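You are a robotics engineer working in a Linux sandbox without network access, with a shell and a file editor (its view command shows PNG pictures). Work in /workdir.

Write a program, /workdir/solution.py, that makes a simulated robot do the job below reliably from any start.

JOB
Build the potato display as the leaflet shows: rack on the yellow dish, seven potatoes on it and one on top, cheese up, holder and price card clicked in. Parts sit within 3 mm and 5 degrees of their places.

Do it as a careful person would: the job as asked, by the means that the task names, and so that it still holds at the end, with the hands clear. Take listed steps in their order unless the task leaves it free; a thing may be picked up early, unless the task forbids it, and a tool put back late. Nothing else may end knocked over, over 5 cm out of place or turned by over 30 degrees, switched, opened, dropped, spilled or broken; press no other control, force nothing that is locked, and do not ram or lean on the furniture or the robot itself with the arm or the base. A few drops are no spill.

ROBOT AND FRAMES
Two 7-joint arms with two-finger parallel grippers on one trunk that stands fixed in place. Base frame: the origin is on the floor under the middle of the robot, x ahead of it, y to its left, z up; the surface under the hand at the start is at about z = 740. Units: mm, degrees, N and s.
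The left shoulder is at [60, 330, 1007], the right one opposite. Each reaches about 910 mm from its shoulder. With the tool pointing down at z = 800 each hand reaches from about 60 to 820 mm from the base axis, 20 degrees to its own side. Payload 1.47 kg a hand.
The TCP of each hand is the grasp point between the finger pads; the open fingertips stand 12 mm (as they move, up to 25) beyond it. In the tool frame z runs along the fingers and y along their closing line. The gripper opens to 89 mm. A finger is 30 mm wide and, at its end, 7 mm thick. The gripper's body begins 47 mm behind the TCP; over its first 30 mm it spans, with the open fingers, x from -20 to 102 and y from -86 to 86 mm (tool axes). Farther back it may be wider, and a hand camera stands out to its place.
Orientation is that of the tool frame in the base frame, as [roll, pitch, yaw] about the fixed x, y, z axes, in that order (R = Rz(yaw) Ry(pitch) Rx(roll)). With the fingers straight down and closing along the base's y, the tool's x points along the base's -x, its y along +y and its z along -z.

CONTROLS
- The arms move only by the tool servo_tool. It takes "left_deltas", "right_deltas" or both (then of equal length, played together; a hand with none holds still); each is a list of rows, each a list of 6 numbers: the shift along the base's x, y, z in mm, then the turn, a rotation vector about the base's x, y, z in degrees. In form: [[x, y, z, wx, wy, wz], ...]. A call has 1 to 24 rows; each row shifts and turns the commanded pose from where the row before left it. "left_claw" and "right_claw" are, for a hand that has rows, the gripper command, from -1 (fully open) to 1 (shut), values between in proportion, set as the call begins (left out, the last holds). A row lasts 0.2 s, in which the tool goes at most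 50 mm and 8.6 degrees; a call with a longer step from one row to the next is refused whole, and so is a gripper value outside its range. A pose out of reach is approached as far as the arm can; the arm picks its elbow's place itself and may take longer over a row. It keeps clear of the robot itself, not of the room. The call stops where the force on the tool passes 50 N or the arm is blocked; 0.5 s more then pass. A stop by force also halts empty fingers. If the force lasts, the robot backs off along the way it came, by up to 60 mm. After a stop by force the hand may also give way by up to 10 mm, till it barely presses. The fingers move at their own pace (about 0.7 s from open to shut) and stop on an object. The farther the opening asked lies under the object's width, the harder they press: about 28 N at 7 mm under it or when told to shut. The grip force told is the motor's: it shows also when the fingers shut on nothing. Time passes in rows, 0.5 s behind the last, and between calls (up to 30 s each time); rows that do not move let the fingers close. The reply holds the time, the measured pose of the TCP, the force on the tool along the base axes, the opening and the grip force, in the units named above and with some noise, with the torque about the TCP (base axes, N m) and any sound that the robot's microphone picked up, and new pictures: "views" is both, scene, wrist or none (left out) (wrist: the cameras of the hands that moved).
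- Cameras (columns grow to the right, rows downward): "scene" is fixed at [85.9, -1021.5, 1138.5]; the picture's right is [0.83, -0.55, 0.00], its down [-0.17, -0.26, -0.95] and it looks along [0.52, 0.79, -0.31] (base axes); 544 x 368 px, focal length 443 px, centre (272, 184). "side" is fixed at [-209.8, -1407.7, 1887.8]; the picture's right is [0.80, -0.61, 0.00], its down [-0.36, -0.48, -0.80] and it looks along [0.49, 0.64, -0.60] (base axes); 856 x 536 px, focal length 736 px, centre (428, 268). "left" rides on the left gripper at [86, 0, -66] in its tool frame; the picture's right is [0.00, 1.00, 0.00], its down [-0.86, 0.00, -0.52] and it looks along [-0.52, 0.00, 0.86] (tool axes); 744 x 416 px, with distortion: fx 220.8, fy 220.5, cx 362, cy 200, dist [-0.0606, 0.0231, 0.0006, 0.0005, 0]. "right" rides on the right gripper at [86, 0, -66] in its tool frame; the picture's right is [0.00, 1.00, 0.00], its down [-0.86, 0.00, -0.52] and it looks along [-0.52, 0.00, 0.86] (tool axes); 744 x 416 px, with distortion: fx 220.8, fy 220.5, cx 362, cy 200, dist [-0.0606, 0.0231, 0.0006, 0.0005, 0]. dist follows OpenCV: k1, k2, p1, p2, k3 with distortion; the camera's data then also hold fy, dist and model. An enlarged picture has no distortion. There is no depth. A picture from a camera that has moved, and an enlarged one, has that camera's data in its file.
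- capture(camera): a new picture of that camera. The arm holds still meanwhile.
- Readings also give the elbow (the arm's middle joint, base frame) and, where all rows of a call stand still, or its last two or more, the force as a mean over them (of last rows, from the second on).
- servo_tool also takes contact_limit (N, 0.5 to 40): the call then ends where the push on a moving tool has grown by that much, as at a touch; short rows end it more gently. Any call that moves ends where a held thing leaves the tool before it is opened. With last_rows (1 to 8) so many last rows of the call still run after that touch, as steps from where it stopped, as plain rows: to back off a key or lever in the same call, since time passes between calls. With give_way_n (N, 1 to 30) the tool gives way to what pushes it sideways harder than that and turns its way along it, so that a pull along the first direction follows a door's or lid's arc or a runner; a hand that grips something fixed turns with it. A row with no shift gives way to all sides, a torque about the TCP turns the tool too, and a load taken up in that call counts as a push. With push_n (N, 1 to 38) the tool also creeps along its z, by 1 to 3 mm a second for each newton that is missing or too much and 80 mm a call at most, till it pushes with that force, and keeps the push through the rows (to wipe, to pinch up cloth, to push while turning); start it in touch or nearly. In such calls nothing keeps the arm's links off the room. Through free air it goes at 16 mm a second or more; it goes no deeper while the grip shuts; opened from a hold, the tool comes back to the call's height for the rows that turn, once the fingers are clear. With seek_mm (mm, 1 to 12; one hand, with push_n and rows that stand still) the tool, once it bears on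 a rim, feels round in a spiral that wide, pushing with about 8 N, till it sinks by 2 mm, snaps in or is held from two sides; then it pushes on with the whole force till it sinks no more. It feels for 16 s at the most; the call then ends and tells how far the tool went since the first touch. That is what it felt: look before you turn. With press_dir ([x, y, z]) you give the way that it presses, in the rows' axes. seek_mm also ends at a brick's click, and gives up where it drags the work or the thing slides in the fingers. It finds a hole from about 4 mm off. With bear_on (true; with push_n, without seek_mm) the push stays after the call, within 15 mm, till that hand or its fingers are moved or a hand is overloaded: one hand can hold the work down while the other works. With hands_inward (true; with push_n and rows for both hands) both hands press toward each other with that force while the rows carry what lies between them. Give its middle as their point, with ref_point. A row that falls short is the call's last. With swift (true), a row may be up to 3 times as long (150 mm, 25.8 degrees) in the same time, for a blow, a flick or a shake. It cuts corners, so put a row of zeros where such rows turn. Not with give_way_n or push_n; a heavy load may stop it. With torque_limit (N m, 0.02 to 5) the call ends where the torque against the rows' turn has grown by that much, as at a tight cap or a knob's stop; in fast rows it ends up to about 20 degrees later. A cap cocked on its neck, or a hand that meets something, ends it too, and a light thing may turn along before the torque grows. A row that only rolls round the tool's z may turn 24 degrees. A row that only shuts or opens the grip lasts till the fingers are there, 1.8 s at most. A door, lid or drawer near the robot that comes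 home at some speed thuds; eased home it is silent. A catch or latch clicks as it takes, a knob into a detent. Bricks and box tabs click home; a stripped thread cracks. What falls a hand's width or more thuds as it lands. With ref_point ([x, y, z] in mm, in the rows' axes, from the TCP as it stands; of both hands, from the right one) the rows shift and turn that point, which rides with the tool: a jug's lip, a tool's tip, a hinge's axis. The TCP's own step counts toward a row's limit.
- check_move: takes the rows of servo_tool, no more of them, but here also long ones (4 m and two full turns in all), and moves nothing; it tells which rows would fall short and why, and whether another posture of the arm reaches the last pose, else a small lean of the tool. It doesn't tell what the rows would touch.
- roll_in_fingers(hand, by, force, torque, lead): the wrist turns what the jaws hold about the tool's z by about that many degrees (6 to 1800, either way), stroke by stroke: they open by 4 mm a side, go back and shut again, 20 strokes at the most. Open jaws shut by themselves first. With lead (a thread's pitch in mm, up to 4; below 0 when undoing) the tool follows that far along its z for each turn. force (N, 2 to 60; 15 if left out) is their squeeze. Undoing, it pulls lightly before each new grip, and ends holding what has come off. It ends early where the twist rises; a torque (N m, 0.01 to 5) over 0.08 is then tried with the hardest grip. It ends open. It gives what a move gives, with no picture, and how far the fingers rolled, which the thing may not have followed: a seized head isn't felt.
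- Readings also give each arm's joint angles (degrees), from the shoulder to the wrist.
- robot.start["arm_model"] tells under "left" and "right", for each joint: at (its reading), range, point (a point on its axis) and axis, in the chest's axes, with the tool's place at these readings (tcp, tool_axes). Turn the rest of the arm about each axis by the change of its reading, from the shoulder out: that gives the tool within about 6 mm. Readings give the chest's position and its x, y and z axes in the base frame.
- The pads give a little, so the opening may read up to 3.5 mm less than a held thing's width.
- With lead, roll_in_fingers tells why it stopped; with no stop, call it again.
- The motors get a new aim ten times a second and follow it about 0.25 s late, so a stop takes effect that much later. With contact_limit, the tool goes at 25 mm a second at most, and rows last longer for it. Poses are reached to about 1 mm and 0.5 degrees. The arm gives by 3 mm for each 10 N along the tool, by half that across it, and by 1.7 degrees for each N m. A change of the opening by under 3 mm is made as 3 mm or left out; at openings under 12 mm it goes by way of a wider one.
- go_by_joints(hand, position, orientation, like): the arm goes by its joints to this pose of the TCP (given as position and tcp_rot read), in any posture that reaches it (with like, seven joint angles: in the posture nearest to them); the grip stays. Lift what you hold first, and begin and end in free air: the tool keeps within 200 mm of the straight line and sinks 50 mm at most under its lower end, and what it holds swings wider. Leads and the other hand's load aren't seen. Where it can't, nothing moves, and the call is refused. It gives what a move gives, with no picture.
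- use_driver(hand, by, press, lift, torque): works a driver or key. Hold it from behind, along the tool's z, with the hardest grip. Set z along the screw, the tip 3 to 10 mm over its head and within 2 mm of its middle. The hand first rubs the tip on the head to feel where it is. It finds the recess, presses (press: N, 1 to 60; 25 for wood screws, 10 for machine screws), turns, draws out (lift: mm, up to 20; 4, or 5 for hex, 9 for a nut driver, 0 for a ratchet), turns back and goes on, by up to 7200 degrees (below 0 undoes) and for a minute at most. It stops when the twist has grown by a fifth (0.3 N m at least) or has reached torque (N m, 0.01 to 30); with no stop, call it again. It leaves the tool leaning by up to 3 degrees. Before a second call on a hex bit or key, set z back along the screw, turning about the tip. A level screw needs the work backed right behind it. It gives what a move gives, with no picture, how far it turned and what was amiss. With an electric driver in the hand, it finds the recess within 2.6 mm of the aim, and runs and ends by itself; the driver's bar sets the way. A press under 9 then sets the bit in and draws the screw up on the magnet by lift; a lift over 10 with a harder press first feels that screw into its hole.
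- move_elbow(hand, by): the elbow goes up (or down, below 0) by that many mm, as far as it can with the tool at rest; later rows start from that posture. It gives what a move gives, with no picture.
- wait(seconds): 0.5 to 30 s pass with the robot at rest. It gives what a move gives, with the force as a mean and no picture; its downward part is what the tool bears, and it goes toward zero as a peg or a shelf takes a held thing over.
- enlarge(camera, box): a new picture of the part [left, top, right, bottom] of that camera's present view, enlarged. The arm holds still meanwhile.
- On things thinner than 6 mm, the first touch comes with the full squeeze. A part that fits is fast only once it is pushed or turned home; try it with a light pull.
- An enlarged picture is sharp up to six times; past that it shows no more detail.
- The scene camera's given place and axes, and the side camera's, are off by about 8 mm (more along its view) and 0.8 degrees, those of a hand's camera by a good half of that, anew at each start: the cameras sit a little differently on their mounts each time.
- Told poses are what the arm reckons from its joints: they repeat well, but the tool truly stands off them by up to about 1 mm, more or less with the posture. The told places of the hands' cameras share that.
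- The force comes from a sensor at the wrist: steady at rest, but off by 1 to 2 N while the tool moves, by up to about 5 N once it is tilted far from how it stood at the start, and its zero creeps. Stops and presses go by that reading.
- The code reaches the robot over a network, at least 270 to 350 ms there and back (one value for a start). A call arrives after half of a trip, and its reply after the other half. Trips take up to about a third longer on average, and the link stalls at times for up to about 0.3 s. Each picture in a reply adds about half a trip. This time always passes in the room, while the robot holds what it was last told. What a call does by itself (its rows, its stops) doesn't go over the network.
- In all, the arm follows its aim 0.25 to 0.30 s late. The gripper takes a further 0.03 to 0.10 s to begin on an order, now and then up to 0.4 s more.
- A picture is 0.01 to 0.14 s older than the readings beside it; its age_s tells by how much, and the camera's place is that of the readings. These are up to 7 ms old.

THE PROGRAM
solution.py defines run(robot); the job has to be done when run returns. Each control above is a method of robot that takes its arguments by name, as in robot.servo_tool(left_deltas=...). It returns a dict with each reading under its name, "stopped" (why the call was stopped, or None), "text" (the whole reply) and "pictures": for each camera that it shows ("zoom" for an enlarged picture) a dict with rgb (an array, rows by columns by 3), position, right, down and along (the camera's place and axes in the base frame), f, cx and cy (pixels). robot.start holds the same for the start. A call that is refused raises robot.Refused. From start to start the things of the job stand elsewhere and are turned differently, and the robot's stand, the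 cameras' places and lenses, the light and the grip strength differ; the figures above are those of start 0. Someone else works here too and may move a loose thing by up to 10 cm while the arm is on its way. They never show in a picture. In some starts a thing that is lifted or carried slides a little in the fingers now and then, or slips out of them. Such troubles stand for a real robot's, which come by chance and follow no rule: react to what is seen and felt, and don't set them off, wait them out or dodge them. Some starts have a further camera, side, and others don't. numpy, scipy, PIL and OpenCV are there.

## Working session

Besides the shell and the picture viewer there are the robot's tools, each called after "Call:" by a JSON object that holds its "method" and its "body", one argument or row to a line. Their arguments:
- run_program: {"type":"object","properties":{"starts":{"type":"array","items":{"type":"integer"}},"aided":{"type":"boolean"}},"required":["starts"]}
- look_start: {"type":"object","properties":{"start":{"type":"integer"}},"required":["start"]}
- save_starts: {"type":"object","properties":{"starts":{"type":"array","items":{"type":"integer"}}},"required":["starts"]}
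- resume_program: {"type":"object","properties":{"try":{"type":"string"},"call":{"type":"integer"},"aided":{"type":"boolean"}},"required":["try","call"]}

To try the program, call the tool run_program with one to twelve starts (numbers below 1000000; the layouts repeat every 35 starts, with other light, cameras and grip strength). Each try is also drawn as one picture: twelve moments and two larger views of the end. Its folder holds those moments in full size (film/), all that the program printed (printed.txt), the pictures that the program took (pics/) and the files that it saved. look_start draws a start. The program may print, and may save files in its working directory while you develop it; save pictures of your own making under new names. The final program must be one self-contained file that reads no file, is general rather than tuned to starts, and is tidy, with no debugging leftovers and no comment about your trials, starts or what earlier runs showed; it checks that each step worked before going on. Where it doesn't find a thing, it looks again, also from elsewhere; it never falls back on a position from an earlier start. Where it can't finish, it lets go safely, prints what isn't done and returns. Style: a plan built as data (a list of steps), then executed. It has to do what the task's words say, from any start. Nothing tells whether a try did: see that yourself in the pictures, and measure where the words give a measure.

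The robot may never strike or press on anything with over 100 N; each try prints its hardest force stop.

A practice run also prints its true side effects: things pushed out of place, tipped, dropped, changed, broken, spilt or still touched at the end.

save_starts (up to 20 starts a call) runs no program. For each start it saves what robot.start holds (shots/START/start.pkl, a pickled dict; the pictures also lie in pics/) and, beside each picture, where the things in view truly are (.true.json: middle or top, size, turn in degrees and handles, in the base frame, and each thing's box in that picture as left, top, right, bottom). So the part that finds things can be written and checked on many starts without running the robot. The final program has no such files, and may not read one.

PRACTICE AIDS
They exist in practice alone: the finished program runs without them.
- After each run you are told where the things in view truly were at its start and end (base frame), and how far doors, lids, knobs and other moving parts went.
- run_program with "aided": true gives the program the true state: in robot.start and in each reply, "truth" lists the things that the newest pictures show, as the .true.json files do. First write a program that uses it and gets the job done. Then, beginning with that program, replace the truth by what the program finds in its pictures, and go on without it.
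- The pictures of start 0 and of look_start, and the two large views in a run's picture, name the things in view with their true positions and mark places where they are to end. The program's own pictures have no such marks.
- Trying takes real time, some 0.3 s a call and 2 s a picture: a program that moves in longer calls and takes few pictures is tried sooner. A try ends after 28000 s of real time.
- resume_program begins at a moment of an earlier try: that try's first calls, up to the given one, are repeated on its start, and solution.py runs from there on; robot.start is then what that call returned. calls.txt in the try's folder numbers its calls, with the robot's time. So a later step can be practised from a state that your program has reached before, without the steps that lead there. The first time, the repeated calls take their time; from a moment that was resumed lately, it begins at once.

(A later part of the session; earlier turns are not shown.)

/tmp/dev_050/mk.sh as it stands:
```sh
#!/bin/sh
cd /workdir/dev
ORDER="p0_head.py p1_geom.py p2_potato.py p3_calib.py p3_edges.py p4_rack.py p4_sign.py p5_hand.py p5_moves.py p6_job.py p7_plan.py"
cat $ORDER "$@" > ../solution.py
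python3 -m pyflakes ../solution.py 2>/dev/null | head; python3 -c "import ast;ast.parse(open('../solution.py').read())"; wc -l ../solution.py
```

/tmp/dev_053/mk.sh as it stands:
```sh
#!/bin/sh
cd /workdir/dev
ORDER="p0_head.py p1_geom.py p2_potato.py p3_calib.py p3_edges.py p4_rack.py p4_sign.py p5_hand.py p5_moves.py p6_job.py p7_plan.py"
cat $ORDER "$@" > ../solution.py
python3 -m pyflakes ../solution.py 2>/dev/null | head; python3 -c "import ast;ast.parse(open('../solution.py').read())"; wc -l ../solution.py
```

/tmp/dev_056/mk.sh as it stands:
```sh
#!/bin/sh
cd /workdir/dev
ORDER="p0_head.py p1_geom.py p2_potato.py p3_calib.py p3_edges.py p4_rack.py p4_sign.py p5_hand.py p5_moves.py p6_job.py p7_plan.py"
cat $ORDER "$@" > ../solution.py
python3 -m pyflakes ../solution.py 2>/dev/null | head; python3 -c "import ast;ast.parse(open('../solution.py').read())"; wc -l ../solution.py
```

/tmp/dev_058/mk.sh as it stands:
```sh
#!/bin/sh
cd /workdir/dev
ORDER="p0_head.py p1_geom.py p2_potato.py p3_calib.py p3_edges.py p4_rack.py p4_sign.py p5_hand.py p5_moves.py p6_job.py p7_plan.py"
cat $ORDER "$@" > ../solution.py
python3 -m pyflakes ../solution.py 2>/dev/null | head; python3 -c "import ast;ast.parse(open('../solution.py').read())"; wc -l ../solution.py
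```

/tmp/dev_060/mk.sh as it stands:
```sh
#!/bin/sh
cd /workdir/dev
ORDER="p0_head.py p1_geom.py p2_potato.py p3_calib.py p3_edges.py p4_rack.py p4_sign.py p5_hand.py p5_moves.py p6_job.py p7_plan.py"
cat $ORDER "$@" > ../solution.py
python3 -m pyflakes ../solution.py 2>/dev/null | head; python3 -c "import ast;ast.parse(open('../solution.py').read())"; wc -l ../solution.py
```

```bash
cd /workdir/dev; head -24 ../runs/060_start283/log.txt | cut -c1-150; sed -n 1,16p ../runs/060_start271/log.txt | cut -c1-150; python3 - <<'EOF'
from PIL import Image
W=Image.new('RGB',(1488,834))
for k,f in enumerate(['060_start283/001_x_lw','060_start283/003_calibrate_lz','060_start283/012_calibrate_lz','060_start271/010_calibrate_lz']):
    try: W.paste(Image.open('../runs/%s.png'%f),(744*(k%2),417*(k//2)))
    except Exception as e: print(e)
W.resize((1116,625)).save('/tmp/v.png')
EOF
```

```text
ACT potatoes found #0 0s R [56, -11, -26, 112, -5, 78, -149] [74, -351, 1304]
DONE potatoes found #5 14s
ACT left camera calibrated #5 14s R [11, -27, -20, 125, -8, 71, -6] [-25, -365, 1290]
    003_calibrate_lz see_potato None 0 T(484 57 764 yaw -177 tilt 0)
    004_calibrate_lz see_potato None 0 T(484 57 764 yaw -177 tilt 0)
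    005_calibrate_lz see_potato (479.0 45.9 782.7 yaw -177.4 tilt 1.0) 38 T(484 57 764 yaw -177 tilt 0)
    006_calibrate_lz see_potato (479.8 56.0 782.0 yaw -177.2 tilt 1.0) 37 T(484 57 764 yaw -177 tilt 0)
    007_calibrate_lz see_potato (481.5 49.4 780.1 yaw -177.4 tilt 1.0) 26 T(484 57 764 yaw -177 tilt 0)
    008_calibrate_lz see_potato (479.6 49.0 781.3 yaw -177.4 tilt 0.8) 39 T(484 57 764 yaw -177 tilt 0)
    009_calibrate_lz see_potato (479.9 49.7 782.5 yaw -177.4 tilt 0.9) 33 T(484 57 764 yaw -177 tilt 0)
    010_calibrate_lz see_potato (486.3 49.5 782.0 yaw -177.2 tilt 1.0) 37 T(484 57 764 yaw -177 tilt 0)
    mount [-2.7, 1.0, -3.1, 0.6, -0.5, -0.7] 0.07
DONE left camera calibrated #36 55s
ACT right camera calibrated #36 55s R [11, -27, -20, 125, -8, 71, -6] [-25, -365, 1290]
    012_calibrate_lz see_potato None 0 T(484 57 764 yaw -177 tilt 0)
    013_calibrate_lz see_potato None 0 T(484 57 764 yaw -177 tilt 0)
    014_calibrate_lz see_potato (483.7 53.0 784.3 yaw -176.8 tilt 0.3) 39 T(484 57 764 yaw -177 tilt 0)
    015_calibrate_rz see_potato (480.8 53.4 785.8 yaw -176.6 tilt 0.3) 39 T(484 57 764 yaw -177 tilt 0)
    016_calibrate_rz see_potato (482.6 52.7 785.7 yaw -176.6 tilt 0.1) 24 T(484 57 764 yaw -177 tilt 0)
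    017_calibrate_rz see_potato (483.4 52.9 785.7 yaw -176.5 tilt 0.2) 39 T(484 57 764 yaw -177 tilt 0)
    018_calibrate_rz see_potato (483.7 52.9 786.0 yaw -176.6 tilt 0.6) 24 T(484 57 764 yaw -177 tilt 0)
    019_calibrate_rz see_potato (484.2 55.6 786.0 yaw -176.6 tilt 0.4) 37 T(484 57 764 yaw -177 tilt 0)
    mount [-1.8, -0.9, 1.5, -0.2, -0.1, 0.3] 0.07
DONE right camera calibrated #69 102s
ACT potatoes found #0 0s R [28, -2, 4, 107, 0, 75, -148] [95, -307, 1302]
DONE potatoes found #5 14s
ACT left camera calibrated #5 14s R [-10, -25, -4, 125, 1, 71, -14] [-17, -321, 1294]
    003_calibrate_lz see_potato (484.1 176.5 784.7 yaw -179.1 tilt 0.2) 39 T(488 178 764 yaw -179 tilt 0)
    004_calibrate_lz see_potato (489.6 178.6 785.5 yaw -179.0 tilt 0.2) 39 T(488 178 764 yaw -179 tilt 0)
    005_calibrate_lz see_potato (483.6 177.9 784.0 yaw -179.1 tilt 0.1) 39 T(488 178 764 yaw -179 tilt 0)
    006_calibrate_lz see_potato (484.0 177.6 783.9 yaw -179.1 tilt 0.3) 39 T(488 178 764 yaw -179 tilt 0)
    007_calibrate_lz see_potato (484.3 177.4 784.5 yaw -179.1 tilt 0.2) 36 T(488 178 764 yaw -179 tilt 0)
    008_calibrate_lz see_potato (483.9 172.5 785.5 yaw -179.0 tilt 0.2) 36 T(488 178 764 yaw -179 tilt 0)
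    mount [2.9, -3.7, -0.6, -0.0, -0.2, 0.2] 0.09
DONE left camera calibrated #32 52s
ACT right camera calibrated #32 52s R [-10, -25, -4, 125, 1, 71, -14] [-17, -321, 1294]
    010_calibrate_lz see_potato None 0 T(488 178 764 yaw -179 tilt 0)
    011_calibrate_lz see_potato (486.9 175.1 783.9 yaw -179.4 tilt 0.3) 36 T(488 178 764 yaw -179 tilt 0)
    012_calibrate_rz see_potato (488.3 176.4 781.1 yaw -179.1 tilt 0.2) 39 T(488 178 764 yaw -179 tilt 0)
    013_calibrate_rz see_potato (487.3 178.5 781.7 yaw -179.0 tilt 0.1) 39 T(488 178 764 yaw -179 tilt 0)
[Errno 2] No such file or directory: '../runs/060_start283/001_x_lw.png'
```

View /tmp/v.png

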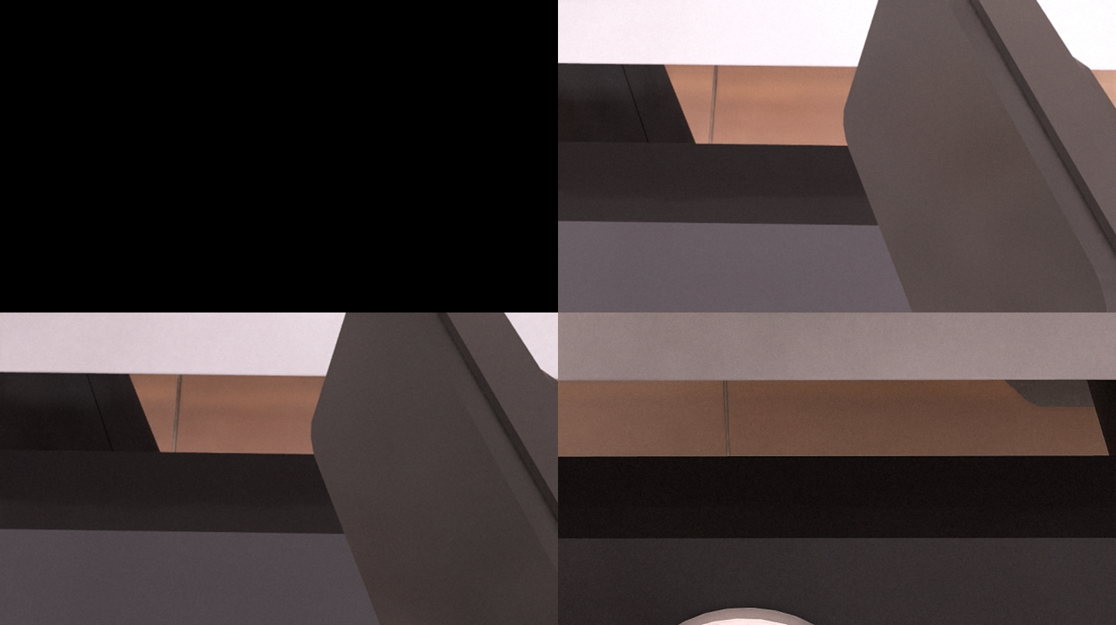

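```bash
cd /workdir/dev; ./mk.sh; python3 /tmp/lint.py; awk 'length>124' ../solution.py | head; grep -n -i "truth\|open(\|debug\|pickle\|sleep" ../solution.py; grep -n "print(" ../solution.py; cp ../solution.py /tmp/final_062.py; md5sum ../solution.py
```

```text
2175 ../solution.py
once: ['run']
long >130: 0  >120: 17 124
no docstring: ['__init__', 'project', '__init__', '__init__', 'card_sits']
2162:            print(f'{step.name}: {trouble}')
2175:    print('Not done: ' + '; '.join(undone) if undone else 'The potato display is built.')
86c2ef17fa7ad6742617dfd531807d8f  ../solution.py
```

Call:
{"method": "run_program", "body": {
  "starts": [30,31,32,33,34,305,306,307,308,309]
}}

```text
start 30: the program ran to its end; ended at 1098 s after 721 calls; force stops 0; side effects: none; picture: runs/062_start30/film.png
truly, at the start (base frame, mm): square yellow dish middle [624.0, -153.0, 776.0], turned -93.0 degrees; potato rack middle [489.0, -504.0, 765.0], turned -106.0 degrees; cheese potato middle [469.0, 77.0, 764.0], turned -178.0 degrees; cheese potato middle [471.0, 162.0, 764.0], turned 175.0 degrees; cheese potato middle [470.0, 245.0, 764.0], turned 0.0 degrees; cheese potato middle [568.0, 75.0, 764.0], turned 179.0 degrees; cheese potato middle [567.0, 158.0, 764.0], turned -5.0 degrees; cheese potato middle [570.0, 247.0, 764.0], turned -176.0 degrees; cheese potato middle [664.0, 70.0, 764.0], turned 3.0 degrees; cheese potato middle [667.0, 160.0, 764.0], turned 177.0 degrees; card holder middle [730.0, -466.0, 811.0], turned -70.0 degrees; cheese potato price card middle [770.0, -574.0, 781.0], turned -70.0 degrees; uncapped kale pouch middle [557.0, 400.0, 806.0], turned -87.0 degrees; dark baking tray middle [568.0, 159.0, 746.0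], turned -91.0 degrees; uncapped kale pouch middle [627.0, 400.0, 806.0], turned -92.0 degrees; uncapped carrot pouch middle [557.0, 520.0, 806.0], turned -93.0 degrees
truly, at the end (base frame, mm): square yellow dish middle [624.0, -153.0, 776.0], turned -93.0 degrees; potato rack middle [624.0, -153.0, 820.0], turned -93.0 degrees; cheese potato middle [690.0, -203.0, 835.0], turned -93.0 degrees; cheese potato middle [695.0, -107.0, 835.0], turned -93.0 degrees; cheese potato middle [626.0, -75.0, 835.0], turned -93.0 degrees; cheese potato middle [619.0, -228.0, 835.0], turned -93.0 degrees; cheese potato middle [623.0, -151.0, 835.0], turned -93.0 degrees; cheese potato middle [556.0, -101.0, 835.0], turned -93.0 degrees; cheese potato middle [551.0, -197.0, 835.0], turned -93.0 degrees; cheese potato middle [623.0, -151.0, 874.0], turned -93.0 degrees; card holder middle [732.0, -158.0, 881.0], turned -93.0 degrees; cheese potato price card middle [731.0, -158.0, 969.0], turned -93.0 degrees; uncapped kale pouch middle [557.0, 400.0, 806.0], turned -87.0 degrees; uncapped carrot pouch middle [557.0, 520.0, 806.0], turned -93.0 degrees; uncapped kale pouch middle [627.0, 400.0, 806.0], turned -92.0 degrees; uncapped carrot pouch middle [627.0, 520.0, 806.0], turned -88.0 degrees
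truly, parts that move: pizza box inner wall turns from 90 (shut) to 0 (open) degrees: 0 at the start, 0 to 0 on the way, 0 at the end; pizza box wall top turns from 90 (shut) to 0 (open) degrees: -0 at the start, -0 to -0 on the way, -0 at the end; pizza box front wall turns from 90 (shut) to 0 (open) degrees: -0 at the start, -0 to -0 on the way, -0 at the end; pizza box right front ear turns from 90 (shut) to 0 (open) degrees: -0 at the start, -0 to -0 on the way, -0 at the end; pizza box left front ear turns from 90 (shut) to 0 (open) degrees: -0 at the start, -0 to -0 on the way, -0 at the end
The potato display is built.

start 31: the program ran to its end; ended at 1115 s after 733 calls; force stops 0; side effects: none; picture: runs/062_start31/film.png
truly, at the start (base frame, mm): square yellow dish middle [667.0, -220.0, 776.0], turned -90.0 degrees; potato rack middle [528.0, -556.0, 765.0], turned 126.0 degrees; cheese potato middle [515.0, 24.0, 764.0], turned 175.0 degrees; cheese potato middle [528.0, 109.0, 764.0], turned 168.0 degrees; cheese potato middle [537.0, 192.0, 764.0], turned -7.0 degrees; cheese potato middle [613.0, 10.0, 764.0], turned 172.0 degrees; cheese potato middle [622.0, 93.0, 764.0], turned -12.0 degrees; cheese potato middle [637.0, 181.0, 764.0], turned 177.0 degrees; cheese potato middle [707.0, -6.0, 764.0], turned -4.0 degrees; cheese potato middle [722.0, 82.0, 764.0], turned 170.0 degrees; card holder middle [908.0, -390.0, 811.0], turned -104.0 degrees; cheese potato price card middle [881.0, -502.0, 781.0], turned -104.0 degrees; dark baking tray middle [623.0, 94.0, 746.0], turned -98.0 degrees; uncapped kale pouch middle [607.0, 350.0, 806.0], turned -87.0 degrees; uncapped kale pouch middle [677.0, 350.0, 806.0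], turned -92.0 degrees; uncapped carrot pouch middle [607.0, 470.0, 806.0], turned -93.0 degrees
truly, at the end (base frame, mm): square yellow dish middle [668.0, -221.0, 776.0], turned -90.0 degrees; potato rack middle [666.0, -221.0, 820.0], turned -91.0 degrees; cheese potato middle [734.0, -269.0, 835.0], turned -91.0 degrees; cheese potato middle [735.0, -173.0, 835.0], turned -91.0 degrees; cheese potato middle [665.0, -143.0, 835.0], turned -90.0 degrees; cheese potato middle [663.0, -297.0, 835.0], turned -91.0 degrees; cheese potato middle [665.0, -220.0, 835.0], turned -90.0 degrees; cheese potato middle [596.0, -171.0, 835.0], turned -91.0 degrees; cheese potato middle [594.0, -268.0, 835.0], turned -91.0 degrees; cheese potato middle [665.0, -220.0, 874.0], turned -91.0 degrees; card holder middle [774.0, -222.0, 881.0], turned -90.0 degrees; cheese potato price card middle [774.0, -222.0, 969.0], turned -91.0 degrees; uncapped kale pouch middle [607.0, 350.0, 806.0], turned -87.0 degrees; uncapped carrot pouch middle [607.0, 470.0, 806.0], turned -93.0 degrees; uncapped kale pouch middle [677.0, 350.0, 806.0], turned -92.0 degrees; uncapped carrot pouch middle [677.0, 470.0, 806.0], turned -88.0 degrees
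truly, parts that move: pizza box inner wall turns from 90 (shut) to 0 (open) degrees: 0 at the start, 0 to 0 on the way, 0 at the end; pizza box wall top turns from 90 (shut) to 0 (open) degrees: -0 at the start, -0 to -0 on the way, -0 at the end
The potato display is built.

start 32: the program ran to its end; ended at 1226 s after 848 calls; force stops 0; side effects: none; picture: runs/062_start32/film.png
truly, at the start (base frame, mm): square yellow dish middle [514.0, -163.0, 776.0], turned -175.0 degrees; potato rack middle [574.0, -518.0, 765.0], turned 35.0 degrees; cheese potato middle [520.0, 89.0, 764.0], turned -179.0 degrees; cheese potato middle [523.0, 175.0, 764.0], turned 174.0 degrees; cheese potato middle [523.0, 258.0, 764.0], turned -1.0 degrees; cheese potato middle [618.0, 86.0, 764.0], turned 178.0 degrees; cheese potato middle [618.0, 169.0, 764.0], turned -6.0 degrees; cheese potato middle [623.0, 258.0, 764.0], turned -177.0 degrees; cheese potato middle [714.0, 80.0, 764.0], turned 2.0 degrees; cheese potato middle [719.0, 170.0, 764.0], turned 176.0 degrees; card holder middle [879.0, -372.0, 811.0], turned -82.0 degrees; cheese potato price card middle [896.0, -486.0, 781.0], turned -82.0 degrees; uncapped kale pouch middle [557.0, 400.0, 806.0], turned -87.0 degrees; uncapped kale pouch middle [627.0, 400.0, 806.0], turned -92.0 degrees; uncapped kale pouch middle [697.0, 400.0, 806.0], turned -89.0 degrees; dark baking tray middle [619.0, 171.0, 746.0], turned -92.0 degrees
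truly, at the end (base frame, mm): square yellow dish middle [514.0, -163.0, 776.0], turned -175.0 degrees; potato rack middle [514.0, -164.0, 820.0], turned -85.0 degrees; cheese potato middle [585.0, -205.0, 835.0], turned -85.0 degrees; cheese potato middle [578.0, -109.0, 835.0], turned -85.0 degrees; cheese potato middle [512.0, -163.0, 835.0], turned -85.0 degrees; cheese potato middle [518.0, -239.0, 835.0], turned -85.0 degrees; cheese potato middle [505.0, -86.0, 835.0], turned -85.0 degrees; cheese potato middle [439.0, -120.0, 835.0], turned -85.0 degrees; cheese potato middle [446.0, -217.0, 835.0], turned -85.0 degrees; cheese potato middle [512.0, -163.0, 874.0], turned -85.0 degrees; card holder middle [621.0, -155.0, 881.0], turned -85.0 degrees; cheese potato price card middle [621.0, -155.0, 969.0], turned -85.0 degrees; uncapped kale pouch middle [557.0, 400.0, 806.0], turned -87.0 degrees; uncapped carrot pouch middle [557.0, 520.0, 806.0], turned -93.0 degrees; uncapped kale pouch middle [627.0, 400.0, 806.0], turned -92.0 degrees; uncapped carrot pouch middle [627.0, 520.0, 806.0], turned -88.0 degrees
right potato on the rack: the left hand was stopped
The potato display is built.

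start 33: the program ran to its end; ended at 1073 s after 723 calls; force stops 0; side effects: none; picture: runs/062_start33/film.png
truly, at the start (base frame, mm): square yellow dish middle [613.0, -114.0, 776.0], turned -89.0 degrees; potato rack middle [513.0, -429.0, 765.0], turned -120.0 degrees; cheese potato middle [485.0, 103.0, 764.0], turned -172.0 degrees; cheese potato middle [478.0, 188.0, 764.0], turned -179.0 degrees; cheese potato middle [469.0, 271.0, 764.0], turned 6.0 degrees; cheese potato middle [583.0, 111.0, 764.0], turned -175.0 degrees; cheese potato middle [574.0, 194.0, 764.0], turned 1.0 degrees; cheese potato middle [568.0, 283.0, 764.0], turned -170.0 degrees; cheese potato middle [679.0, 117.0, 764.0], turned 9.0 degrees; cheese potato middle [673.0, 206.0, 764.0], turned -177.0 degrees; card holder middle [762.0, -358.0, 811.0], turned -70.0 degrees; cheese potato price card middle [802.0, -466.0, 781.0], turned -70.0 degrees; uncapped kale pouch middle [557.0, 450.0, 806.0], turned -87.0 degrees; dark baking tray middle [575.0, 195.0, 746.0], turned -85.0 degrees; uncapped kale pouch middle [627.0, 450.0, 806.0], turned -92.0 degrees; uncapped carrot pouch middle [557.0, 570.0, 806.0], turned -93.0 degrees
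truly, at the end (base frame, mm): square yellow dish middle [613.0, -114.0, 776.0], turned -89.0 degrees; potato rack middle [613.0, -114.0, 820.0], turned -89.0 degrees; cheese potato middle [681.0, -160.0, 835.0], turned -89.0 degrees; cheese potato middle [681.0, -64.0, 835.0], turned -89.0 degrees; cheese potato middle [611.0, -113.0, 835.0], turned -90.0 degrees; cheese potato middle [612.0, -191.0, 835.0], turned -89.0 degrees; cheese potato middle [610.0, -36.0, 835.0], turned -89.0 degrees; cheese potato middle [540.0, -66.0, 835.0], turned -89.0 degrees; cheese potato middle [542.0, -163.0, 835.0], turned -89.0 degrees; cheese potato middle [611.0, -113.0, 874.0], turned -89.0 degrees; card holder middle [720.0, -112.0, 881.0], turned -89.0 degrees; cheese potato price card middle [720.0, -112.0, 969.0], turned -89.0 degrees; uncapped kale pouch middle [557.0, 450.0, 806.0], turned -87.0 degrees; uncapped carrot pouch middle [557.0, 570.0, 806.0], turned -93.0 degrees; uncapped kale pouch middle [627.0, 450.0, 806.0], turned -92.0 degrees; uncapped carrot pouch middle [627.0, 570.0, 806.0], turned -88.0 degrees
truly, parts that move: pizza box inner wall turns from 90 (shut) to 0 (open) degrees: 0 at the start, 0 to 0 on the way, 0 at the end; pizza box wall top turns from 90 (shut) to 0 (open) degrees: -0 at the start, -0 to -0 on the way, -0 at the end; pizza box front wall turns from 90 (shut) to 0 (open) degrees: -0 at the start, -0 to -0 on the way, -0 at the end; pizza box right front ear turns from 90 (shut) to 0 (open) degrees: -0 at the start, -0 to -0 on the way, -0 at the end; pizza box left front ear turns from 90 (shut) to 0 (open) degrees: -0 at the start, -0 to -0 on the way, -0 at the end
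The potato display is built.

start 34: the program ran to its end; ended at 282 s after 204 calls; force stops 0; side effects: none; picture: runs/062_start34/film.png
truly, at the start (base frame, mm): square yellow dish middle [616.0, -238.0, 776.0], turned -89.0 degrees; potato rack middle [510.0, -533.0, 765.0], turned 4.0 degrees; cheese potato middle [473.0, 59.0, 764.0], turned 178.0 degrees; cheese potato middle [480.0, 144.0, 764.0], turned 171.0 degrees; cheese potato middle [486.0, 227.0, 764.0], turned -4.0 degrees; cheese potato middle [570.0, 50.0, 764.0], turned 175.0 degrees; cheese potato middle [576.0, 133.0, 764.0], turned -9.0 degrees; cheese potato middle [585.0, 222.0, 764.0], turned 180.0 degrees; cheese potato middle [666.0, 38.0, 764.0], turned -1.0 degrees; cheese potato middle [676.0, 127.0, 764.0], turned 173.0 degrees; card holder middle [950.0, -300.0, 811.0], turned -117.0 degrees; cheese potato price card middle [899.0, -404.0, 781.0], turned -117.0 degrees; dark baking tray middle [577.0, 134.0, 746.0], turned -95.0 degrees; uncapped kale pouch middle [607.0, 400.0, 806.0], turned -87.0 degrees; uncapped kale pouch middle [677.0, 400.0, 806.0], turned -92.0 degrees
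truly, at the end (base frame, mm): square yellow dish middle [616.0, -238.0, 776.0], turned -89.0 degrees; potato rack middle [615.0, -238.0, 820.0], turned -89.0 degrees; cheese potato middle [473.0, 59.0, 764.0], turned 178.0 degrees; cheese potato middle [480.0, 144.0, 764.0], turned 171.0 degrees; cheese potato middle [486.0, 227.0, 764.0], turned -4.0 degrees; cheese potato middle [570.0, 50.0, 764.0], turned 175.0 degrees; cheese potato middle [576.0, 133.0, 764.0], turned -9.0 degrees; cheese potato middle [585.0, 222.0, 764.0], turned 180.0 degrees; cheese potato middle [666.0, 38.0, 764.0], turned -1.0 degrees; cheese potato middle [676.0, 127.0, 764.0], turned 173.0 degrees; card holder middle [950.0, -300.0, 811.0], turned -117.0 degrees; cheese potato price card middle [899.0, -404.0, 781.0], turned -117.0 degrees; uncapped kale pouch middle [607.0, 400.0, 806.0], turned -87.0 degrees; uncapped carrot pouch middle [607.0, 520.0, 806.0], turned -93.0 degrees; uncapped kale pouch middle [677.0, 400.0, 806.0], turned -92.0 degrees; uncapped carrot pouch middle [677.0, 520.0, 806.0], turned -88.0 degrees
truly, parts that move: pizza box inner wall turns from 90 (shut) to 0 (open) degrees: 0 at the start, 0 to 0 on the way, 0 at the end; pizza box wall top turns from 90 (shut) to 0 (open) degrees: -0 at the start, -0 to -0 on the way, -0 at the end; pizza box right front ear turns from 90 (shut) to 0 (open) degrees: -0 at the start, -0 to -0 on the way, -0 at the end; pizza box front wall turns from 90 (shut) to 0 (open) degrees: -0 at the start, -0 to -0 on the way, -0 at the end
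block within reach: there is no room to draw the block
block within reach: there is no room to draw the block
block within reach: there is no room to draw the block
block within reach: there is no room to draw the block
block within reach: there is no room to draw the block
block within reach: there is no room to draw the block
Not done: block within reach; back right potato on the rack; back left potato on the rack; right potato on the rack; middle potato on the rack; left potato on the rack; front right potato on the rack; front left potato on the rack; back right potato still in place; back left potato still in place; right potato still in place; middle potato still in place; left potato still in place; front right potato still in place; potato on top; block still within reach; holder clicked in; price card clicked in

start 305: the program ran to its end; ended at 1001 s after 682 calls; force stops 0; side effects: none; picture: runs/062_start305/film.png
truly, at the start (base frame, mm): square yellow dish middle [590.0, -182.0, 776.0], turned -89.0 degrees; potato rack middle [569.0, -488.0, 765.0], turned 93.0 degrees; cheese potato middle [457.0, 48.0, 764.0], turned -174.0 degrees; cheese potato middle [453.0, 134.0, 764.0], turned 179.0 degrees; cheese potato middle [446.0, 217.0, 764.0], turned 4.0 degrees; cheese potato middle [555.0, 54.0, 764.0], turned -177.0 degrees; cheese potato middle [548.0, 136.0, 764.0], turned -1.0 degrees; cheese potato middle [546.0, 226.0, 764.0], turned -172.0 degrees; cheese potato middle [651.0, 56.0, 764.0], turned 7.0 degrees; cheese potato middle [648.0, 145.0, 764.0], turned -179.0 degrees; card holder middle [842.0, -408.0, 811.0], turned -83.0 degrees; cheese potato price card middle [856.0, -522.0, 781.0], turned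 -83.0 degrees; uncapped kale pouch middle [557.0, 400.0, 806.0], turned -87.0 degrees; dark baking tray middle [550.0, 138.0, 746.0], turned -87.0 degrees; uncapped kale pouch middle [627.0, 400.0, 806.0], turned -92.0 degrees; uncapped carrot pouch middle [557.0, 520.0, 806.0], turned -93.0 degrees
truly, at the end (base frame, mm): square yellow dish middle [590.0, -181.0, 776.0], turned -89.0 degrees; potato rack middle [590.0, -182.0, 820.0], turned -88.0 degrees; cheese potato middle [659.0, -227.0, 835.0], turned -89.0 degrees; cheese potato middle [657.0, -131.0, 835.0], turned -89.0 degrees; cheese potato middle [588.0, -181.0, 835.0], turned -89.0 degrees; cheese potato middle [590.0, -258.0, 835.0], turned -88.0 degrees; cheese potato middle [586.0, -104.0, 835.0], turned -89.0 degrees; cheese potato middle [516.0, -134.0, 835.0], turned -89.0 degrees; cheese potato middle [519.0, -231.0, 835.0], turned -89.0 degrees; cheese potato middle [588.0, -181.0, 874.0], turned -89.0 degrees; card holder middle [698.0, -179.0, 881.0], turned -88.0 degrees; cheese potato price card middle [698.0, -179.0, 969.0], turned -88.0 degrees; uncapped kale pouch middle [557.0, 400.0, 806.0], turned -87.0 degrees; uncapped carrot pouch middle [557.0, 520.0, 806.0], turned -93.0 degrees; uncapped kale pouch middle [627.0, 400.0, 806.0], turned -92.0 degrees; uncapped carrot pouch middle [627.0, 520.0, 806.0], turned -88.0 degrees
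truly, parts that move: pizza box inner wall turns from 90 (shut) to 0 (open) degrees: 0 at the start, 0 to 0 on the way, 0 at the end; pizza box wall top turns from 90 (shut) to 0 (open) degrees: -0 at the start, -0 to -0 on the way, -0 at the end; pizza box left front ear turns from 90 (shut) to 0 (open) degrees: -0 at the start, -0 to -0 on the way, -0 at the end; pizza box front wall turns from 90 (shut) to 0 (open) degrees: -0 at the start, -0 to -0 on the way, -0 at the end
The potato display is built.

start 306: the program ran to its end; ended at 1385 s after 895 calls; force stops 0; side effects: none; picture: runs/062_start306/film.png
truly, at the start (base frame, mm): square yellow dish middle [656.0, -67.0, 776.0], turned -80.0 degrees; potato rack middle [598.0, -411.0, 765.0], turned -26.0 degrees; cheese potato middle [488.0, 178.0, 764.0], turned -179.0 degrees; cheese potato middle [491.0, 263.0, 764.0], turned 174.0 degrees; cheese potato middle [492.0, 346.0, 764.0], turned -1.0 degrees; cheese potato middle [586.0, 174.0, 764.0], turned 178.0 degrees; cheese potato middle [587.0, 257.0, 764.0], turned -6.0 degrees; cheese potato middle [592.0, 346.0, 764.0], turned -177.0 degrees; cheese potato middle [682.0, 167.0, 764.0], turned 2.0 degrees; cheese potato middle [687.0, 256.0, 764.0], turned 176.0 degrees; card holder middle [879.0, -319.0, 811.0], turned -63.0 degrees; cheese potato price card middle [932.0, -421.0, 781.0], turned -63.0 degrees; dark baking tray middle [588.0, 258.0, 746.0], turned -92.0 degrees; uncapped kale pouch middle [607.0, 500.0, 806.0], turned -87.0 degrees
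truly, at the end (base frame, mm): square yellow dish middle [655.0, -67.0, 776.0], turned -79.0 degrees; potato rack middle [655.0, -67.0, 820.0], turned -80.0 degrees; cheese potato middle [731.0, -101.0, 835.0], turned -80.0 degrees; cheese potato middle [667.0, -142.0, 835.0], turned -80.0 degrees; cheese potato middle [592.0, -127.0, 835.0], turned -80.0 degrees; cheese potato middle [713.0, -6.0, 835.0], turned -80.0 degrees; cheese potato middle [652.0, -67.0, 835.0], turned -80.0 degrees; cheese potato middle [576.0, -31.0, 835.0], turned -80.0 degrees; cheese potato middle [640.0, 8.0, 835.0], turned -80.0 degrees; cheese potato middle [653.0, -67.0, 874.0], turned -80.0 degrees; card holder middle [761.0, -49.0, 881.0], turned -80.0 degrees; cheese potato price card middle [761.0, -49.0, 969.0], turned -80.0 degrees; uncapped kale pouch middle [607.0, 500.0, 806.0], turned -87.0 degrees; dark baking tray middle [584.0, 258.0, 746.0], turned -92.0 degrees; uncapped kale pouch middle [677.0, 500.0, 806.0], turned -92.0 degrees; uncapped carrot pouch middle [607.0, 620.0, 806.0], turned -93.0 degrees
truly, parts that move: pizza box inner wall turns from 90 (shut) to 0 (open) degrees: 0 at the start, 0 to 0 on the way, 0 at the end; pizza box wall top turns from 90 (shut) to 0 (open) degrees: -0 at the start, -0 to -0 on the way, -0 at the end; pizza box front wall turns from 90 (shut) to 0 (open) degrees: -0 at the start, -0 to -0 on the way, -0 at the end; pizza box left front ear turns from 90 (shut) to 0 (open) degrees: -0 at the start, -0 to -0 on the way, -0 at the end
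front left potato on the rack: the left hand was stopped
The potato display is built.

start 307: the program ran to its end; ended at 1273 s after 860 calls; force stops 0; side effects: none; picture: runs/062_start307/film.png
truly, at the start (base frame, mm): square yellow dish middle [593.0, -155.0, 776.0], turned -173.0 degrees; potato rack middle [618.0, -452.0, 765.0], turned -2.0 degrees; cheese potato middle [497.0, 94.0, 764.0], turned -176.0 degrees; cheese potato middle [496.0, 180.0, 764.0], turned 177.0 degrees; cheese potato middle [493.0, 263.0, 764.0], turned 2.0 degrees; cheese potato middle [595.0, 96.0, 764.0], turned -179.0 degrees; cheese potato middle [592.0, 178.0, 764.0], turned -3.0 degrees; cheese potato middle [592.0, 268.0, 764.0], turned -174.0 degrees; cheese potato middle [692.0, 94.0, 764.0], turned 5.0 degrees; cheese potato middle [692.0, 183.0, 764.0], turned 179.0 degrees; card holder middle [863.0, -281.0, 811.0], turned -64.0 degrees; cheese potato price card middle [915.0, -384.0, 781.0], turned -64.0 degrees; uncapped kale pouch middle [557.0, 450.0, 806.0], turned -87.0 degrees; dark baking tray middle [593.0, 180.0, 746.0], turned -89.0 degrees; uncapped kale pouch middle [627.0, 450.0, 806.0], turned -92.0 degrees
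truly, at the end (base frame, mm): square yellow dish middle [593.0, -155.0, 776.0], turned -173.0 degrees; potato rack middle [592.0, -155.0, 820.0], turned -83.0 degrees; cheese potato middle [665.0, -192.0, 835.0], turned -83.0 degrees; cheese potato middle [653.0, -96.0, 835.0], turned -83.0 degrees; cheese potato middle [590.0, -155.0, 835.0], turned -82.0 degrees; cheese potato middle [600.0, -229.0, 835.0], turned -83.0 degrees; cheese potato middle [580.0, -78.0, 835.0], turned -83.0 degrees; cheese potato middle [589.0, -153.0, 874.0], turned -83.0 degrees; cheese potato middle [527.0, -211.0, 835.0], turned -82.0 degrees; cheese potato middle [514.0, -114.0, 835.0], turned -83.0 degrees; card holder middle [699.0, -140.0, 881.0], turned -82.0 degrees; cheese potato price card middle [699.0, -140.0, 970.0], turned -83.0 degrees; uncapped kale pouch middle [557.0, 450.0, 806.0], turned -87.0 degrees; uncapped carrot pouch middle [557.0, 570.0, 806.0], turned -93.0 degrees; uncapped kale pouch middle [627.0, 450.0, 806.0], turned -92.0 degrees; uncapped carrot pouch middle [627.0, 570.0, 806.0], turned -88.0 degrees
truly, parts that move: pizza box inner wall turns from 90 (shut) to 0 (open) degrees: 0 at the start, 0 to 0 on the way, 0 at the end; pizza box wall top turns from 90 (shut) to 0 (open) degrees: -0 at the start, -0 to -0 on the way, -0 at the end; pizza box front wall turns from 90 (shut) to 0 (open) degrees: -0 at the start, -0 to -0 on the way, -0 at the end; pizza box left front ear turns from 90 (shut) to 0 (open) degrees: -0 at the start, -0 to -0 on the way, -0 at the end
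front left potato on the rack: the right hand was stopped
potato on top: the right hand was stopped
The potato display is built.

start 308: the program ran to its end; ended at 1310 s after 888 calls; force stops 0; side effects: none; picture: runs/062_start308/film.png
truly, at the start (base frame, mm): square yellow dish middle [590.0, -205.0, 776.0], turned -96.0 degrees; potato rack middle [559.0, -541.0, 765.0], turned 147.0 degrees; cheese potato middle [511.0, 65.0, 764.0], turned -180.0 degrees; cheese potato middle [515.0, 150.0, 764.0], turned 173.0 degrees; cheese potato middle [516.0, 233.0, 764.0], turned -2.0 degrees; cheese potato middle [609.0, 60.0, 764.0], turned 177.0 degrees; cheese potato middle [610.0, 143.0, 764.0], turned -7.0 degrees; cheese potato middle [616.0, 232.0, 764.0], turned -178.0 degrees; cheese potato middle [705.0, 53.0, 764.0], turned 1.0 degrees; cheese potato middle [710.0, 142.0, 764.0], turned 175.0 degrees; card holder middle [849.0, -325.0, 811.0], turned -66.0 degrees; cheese potato price card middle [896.0, -430.0, 781.0], turned -66.0 degrees; uncapped kale pouch middle [557.0, 400.0, 806.0], turned -87.0 degrees; dark baking tray middle [611.0, 145.0, 746.0], turned -93.0 degrees; uncapped kale pouch middle [627.0, 400.0, 806.0], turned -92.0 degrees
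truly, at the end (base frame, mm): square yellow dish middle [590.0, -205.0, 776.0], turned -96.0 degrees; potato rack middle [590.0, -204.0, 820.0], turned -97.0 degrees; cheese potato middle [652.0, -259.0, 835.0], turned -97.0 degrees; cheese potato middle [588.0, -204.0, 874.0], turned -97.0 degrees; cheese potato middle [525.0, -148.0, 835.0], turned -97.0 degrees; cheese potato middle [663.0, -163.0, 835.0], turned -97.0 degrees; cheese potato middle [579.0, -281.0, 835.0], turned -97.0 degrees; cheese potato middle [598.0, -127.0, 835.0], turned -97.0 degrees; cheese potato middle [588.0, -203.0, 835.0], turned -97.0 degrees; cheese potato middle [513.0, -242.0, 835.0], turned -97.0 degrees; card holder middle [697.0, -217.0, 881.0], turned -96.0 degrees; cheese potato price card middle [697.0, -216.0, 969.0], turned -97.0 degrees; uncapped kale pouch middle [557.0, 400.0, 806.0], turned -87.0 degrees; uncapped carrot pouch middle [557.0, 520.0, 806.0], turned -93.0 degrees; uncapped kale pouch middle [627.0, 400.0, 806.0], turned -92.0 degrees; uncapped carrot pouch middle [627.0, 520.0, 806.0], turned -88.0 degrees
truly, parts that move: pizza box inner wall turns from 90 (shut) to 0 (open) degrees: 0 at the start, 0 to 0 on the way, 0 at the end; pizza box wall top turns from 90 (shut) to 0 (open) degrees: -0 at the start, -0 to -0 on the way, -0 at the end; pizza box front wall turns from 90 (shut) to 0 (open) degrees: -0 at the start, -0 to -0 on the way, -0 at the end; pizza box left front ear turns from 90 (shut) to 0 (open) degrees: -0 at the start, -0 to -0 on the way, -0 at the end
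back left potato on the rack: the right hand was stopped
The potato display is built.

start 309: the program ran to its end; ended at 1331 s after 850 calls; force stops 0; side effects: none; picture: runs/062_start309/film.png
truly, at the start (base frame, mm): square yellow dish middle [680.0, -113.0, 776.0], turned -89.0 degrees; potato rack middle [649.0, -442.0, 765.0], turned -135.0 degrees; cheese potato middle [510.0, 103.0, 764.0], turned -173.0 degrees; cheese potato middle [504.0, 189.0, 764.0], turned -180.0 degrees; cheese potato middle [495.0, 271.0, 764.0], turned 5.0 degrees; cheese potato middle [608.0, 110.0, 764.0], turned -176.0 degrees; cheese potato middle [599.0, 193.0, 764.0], turned 0.0 degrees; cheese potato middle [595.0, 282.0, 764.0], turned -171.0 degrees; cheese potato middle [704.0, 114.0, 764.0], turned 8.0 degrees; cheese potato middle [699.0, 203.0, 764.0], turned -178.0 degrees; card holder middle [878.0, -299.0, 811.0], turned -70.0 degrees; cheese potato price card middle [919.0, -407.0, 781.0], turned -70.0 degrees; uncapped kale pouch middle [607.0, 450.0, 806.0], turned -87.0 degrees; dark baking tray middle [600.0, 195.0, 746.0], turned -86.0 degrees; uncapped kale pouch middle [677.0, 450.0, 806.0], turned -92.0 degrees; uncapped carrot pouch middle [607.0, 570.0, 806.0], turned -93.0 degrees
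truly, at the end (base frame, mm): square yellow dish middle [680.0, -114.0, 776.0], turned -89.0 degrees; potato rack middle [679.0, -113.0, 820.0], turned -89.0 degrees; cheese potato middle [748.0, -158.0, 835.0], turned -89.0 degrees; cheese potato middle [746.0, -62.0, 835.0], turned -89.0 degrees; cheese potato middle [677.0, -112.0, 835.0], turned -88.0 degrees; cheese potato middle [678.0, -189.0, 835.0], turned -89.0 degrees; cheese potato middle [675.0, -35.0, 835.0], turned -89.0 degrees; cheese potato middle [606.0, -65.0, 835.0], turned -89.0 degrees; cheese potato middle [608.0, -162.0, 835.0], turned -89.0 degrees; cheese potato middle [676.0, -113.0, 874.0], turned -89.0 degrees; card holder middle [786.0, -111.0, 881.0], turned -89.0 degrees; cheese potato price card middle [786.0, -111.0, 969.0], turned -89.0 degrees; uncapped kale pouch middle [607.0, 450.0, 806.0], turned -87.0 degrees; uncapped carrot pouch middle [607.0, 570.0, 806.0], turned -93.0 degrees; uncapped kale pouch middle [677.0, 450.0, 806.0], turned -92.0 degrees; uncapped carrot pouch middle [677.0, 570.0, 806.0], turned -88.0 degrees
truly, parts that move: pizza box inner wall turns from 90 (shut) to 0 (open) degrees: 0 at the start, 0 to 0 on the way, 0 at the end; pizza box wall top turns from 90 (shut) to 0 (open) degrees: -0 at the start, -0 to -0 on the way, -0 at the end; pizza box front wall turns from 90 (shut) to 0 (open) degrees: -0 at the start, -0 to -0 on the way, -0 at the end; pizza box left front ear turns from 90 (shut) to 0 (open) degrees: -0 at the start, -0 to -0 on the way, -0 at the end
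back left potato on the rack: the potato is not where it was
The potato display is built.
```

View /workdir/runs/062_start34/film.png

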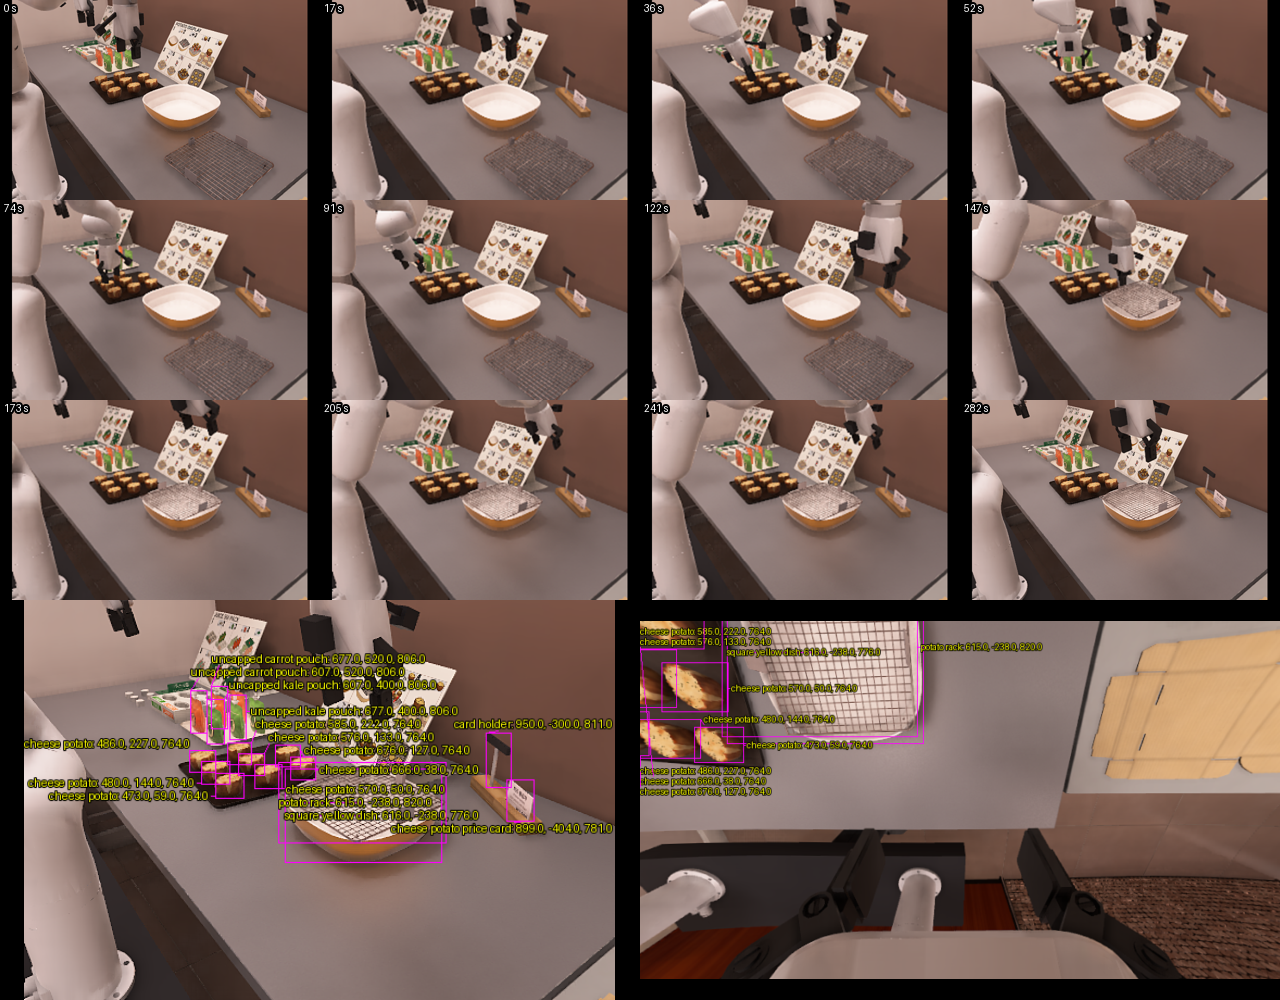

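```bash
cd /workdir/dev; cat t_plan.py | head -60; cat lib.py | head -40; cat lay.py | head -30; ls ../shots | tr '\n' ' '
```

```text
from lib import *
class H(Hand):
    def __init__(s,n): s.shoulder=np.array(SHOULDERS[n],float)
R=H('right')
for s in range(20):
    T=truth(s); g=lambda n:[t for t in T if t['name']==n][0]
    d=g('square yellow dish'); h=g('card holder'); c=g('cheese potato price card'); k=g('potato rack')
    D=level(*d['centre'][:2],811,wrap(d['yaw'],90)-90); B=level(*((np.array(h['centre'])+c['centre'])/2)[:2],768,c['yaw'])
    for pull in range(0,100,5):
        K=D@level(0,-pull,4); S=shifted(card_seat(K),z=22)
        G=R.easiest([card_grip(S,t) for t in (25,35,45,55)],REACH-5)
        if R.stretch(G)<=REACH+3: break
    tilt=180-tilt_of(G)
    ok=lambda b:R.stretch(shifted(card_grip(b@CARD_STAND,tilt),z=50))<=REACH-10 and R.stretch(shifted(stem_grip(b@HOLDER_STAND,30),z=50))<=REACH-10
    t=time.time(); W=plan_draw(B,K,k['centre'][1]-140,ok); t=time.time()-t
    fp=outline(loop([(-115, 22, 0), (115, 22, 0), (115, -22, 0), (70, -130, 0), (-70, -130, 0), (-115, -22, 0)]), 25)[:,:3]
    A=arc(B,W,10); gap=inv(B)@A[0]
    print(s,'pull',pull,'tilt %.0f %.0f'%(tilt,R.stretch(G)),show(B)[:-10],'->',show(W)[:-10],'len',len(A)*10,'slip %.1f'%(gap[0,3]/10),'room %.0f'%min(beyond_rim(K,apply(a,fp)).min() for a in A),'miny %.0f edge %.0f'%(min(apply(a,fp)[:,1].min() for a in A),k['centre'][1]-140),'stem',[round(R.stretch(stem_grip(B@HOLDER_STAND,t))) for t in (30,45,60)],'%.1fs'%t)
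import glob as _g, os as _o
for _f in sorted(_g.glob(_o.path.dirname(_o.path.abspath(__file__))+'/p[0-9]*_*.py')): exec(compile(open(_f).read(),_f,'exec'))
from util import load, sheet, truth
from PIL import Image
import time, json, glob, os
np.set_printoptions(suppress=True,linewidth=170,precision=2)
def tr(p,name,near=None):
    T=[t for t in (p.get('truth') or []) if t['name']==name]
    if near is not None: T.sort(key=lambda t:np.hypot(*(np.array(t['centre'][:2])-near[:2])))
    return T[0] if T else None
def tcp_of(p): return frame(Rotation.from_euler('xyz',p['rot'],degrees=True).as_matrix(),p['tcp'])
def draw(view,pts,im=None,col=(0,255,0),k=1):
    if im is None: im=cv2.resize(view.rgb.astype('u1'),None,fx=k,fy=k,interpolation=cv2.INTER_CUBIC)
    for u,v in (view.project(np.reshape(pts,(-1,3)))+0.5)*k-0.5:
        if -5<u<5000 and -5<v<5000: cv2.circle(im,(int(u*16),int(v*16)),14,col,-1,cv2.LINE_AA,4)
    return im
def lv(f):
    p=load(f); return p,View(p,np.array(p['h_'+p['cam']]['mount']) if 'cam' in p else np.eye(4))
def show(P): return 'None' if P is None else '(%.1f %.1f %.1f yaw %.1f tilt %.1f)' % (*P[:3, 3], yaw_of(P), tilt_of(P))
def brief(t): return None if t is None else (t['centre'], t['yaw'], t['tilt'])
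def pics(run,n): return sorted(glob.glob(f'../runs/{run}/*{n}*.json'))
_M={}
def mount9(s):
    """rough mount for run 009 from potato pictures and the truth"""
    if s not in _M:
        S=[]
        for f in pics(f'009_start{s}','pot?_[ad]'):
            p=load(f); v=View(p); T=tcp_of(p); t=tr(p,'cheese potato',T[:3,3])
            if t is None or np.hypot(*(np.array(t['centre'][:2])-T[:2,3]))>8: continue
            c=np.array(t['centre'])+[0,0,21]; P,pts,seen=see_potato(v,any_way_round(level(*c)),30)
            if P is not None: S.append((v,apply(level(*c,t['yaw'])@level(0.6,1.4,0),pts),seen))
        r=least_squares(lambda x:np.r_[np.concatenate([(v.project(X,v.told@twist(x))-u).ravel()/4 for v,X,u in S]),x[3:]*8],np.zeros(6))
        _M[s]=twist(r.x)
    return _M[s]
def l9(s,n):
    p=load(f'../runs/009_start{s}/{n}'); return p,View(p,mount9(s))
def grid(files,out,cols=2,w=744):
    ims=[Image.open(f).convert('RGB') for f in files]
    ims=[i.resize((w,int(i.height*w/i.width))) for i in ims]
    h=max(i.height for i in ims); rows=(len(ims)+cols-1)//cols
from lib import *
LAY={}
for s in range(20):
    T=truth(s); g=lambda n:[t for t in T if t['name']==n][0]
    d=g('square yellow dish'); h=g('card holder'); c=g('cheese potato price card'); k=g('potato rack')
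    LAY[s]=(*d['centre'][:2],d['yaw'],k['centre'][1],*((np.array(h['centre'])+c['centre'])/2)[:2],c['yaw'])
for s,d,ky,h,c,y in ((20,(615,-128,-92),-424,(900,-260),(857,-366),-112),(21,(617,-270,-90),-569,(838,-422),(895,-522),-61),(22,(615,-180,6),-516,(812,-412),(787,-525),-103),
 (23,(481,-173,-91),-500,(874,-282),(863,-397),-96),(24,(522,-179,93),-485,(931,-235),(873,-335),-121),(25,(590,-182,-89),-488,(842,-408),(856,-522),-83),
 (26,(656,-67,-80),-411,(879,-319),(932,-421),-63),(27,(593,-155,-173),-452,(863,-281),(915,-384),-64),(28,(590,-205,-96),-541,(849,-325),(896,-430),-66),(29,(680,-113,-89),-442,(878,-299),(919,-407),-70)):
    LAY[s]=(*d,ky,*(np.add(h,c)/2),y)
class H(Hand):
    def __init__(s,n): s.shoulder=np.array(SHOULDERS[n],float); s.name=n
def job_for(L):
    j=Job.__new__(Job); j.left,j.right=H('left'),H('right'); j.filled=set(); j.begun=set(); j.attempt=0; j.block_home=None; j.dish_home=None
    D=level(L[0],L[1],811,wrap(L[2],90)-90)
    way=0 if j.within_reach(D) else next(w for w in range(0,200,2) if j.within_reach(D@level(0,3-w,0)))
    j.dish=D@level(0,-way,0); j.rack=j.dish@RACK_SEAT; j.block=level(L[4],L[5],768,L[6]); j.table_edge=L[3]-140; j.pull=way
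    return j
0 1 10 11 12 13 14 15 16 17 18 19 2 3 4 5 6 7 8 9 
```

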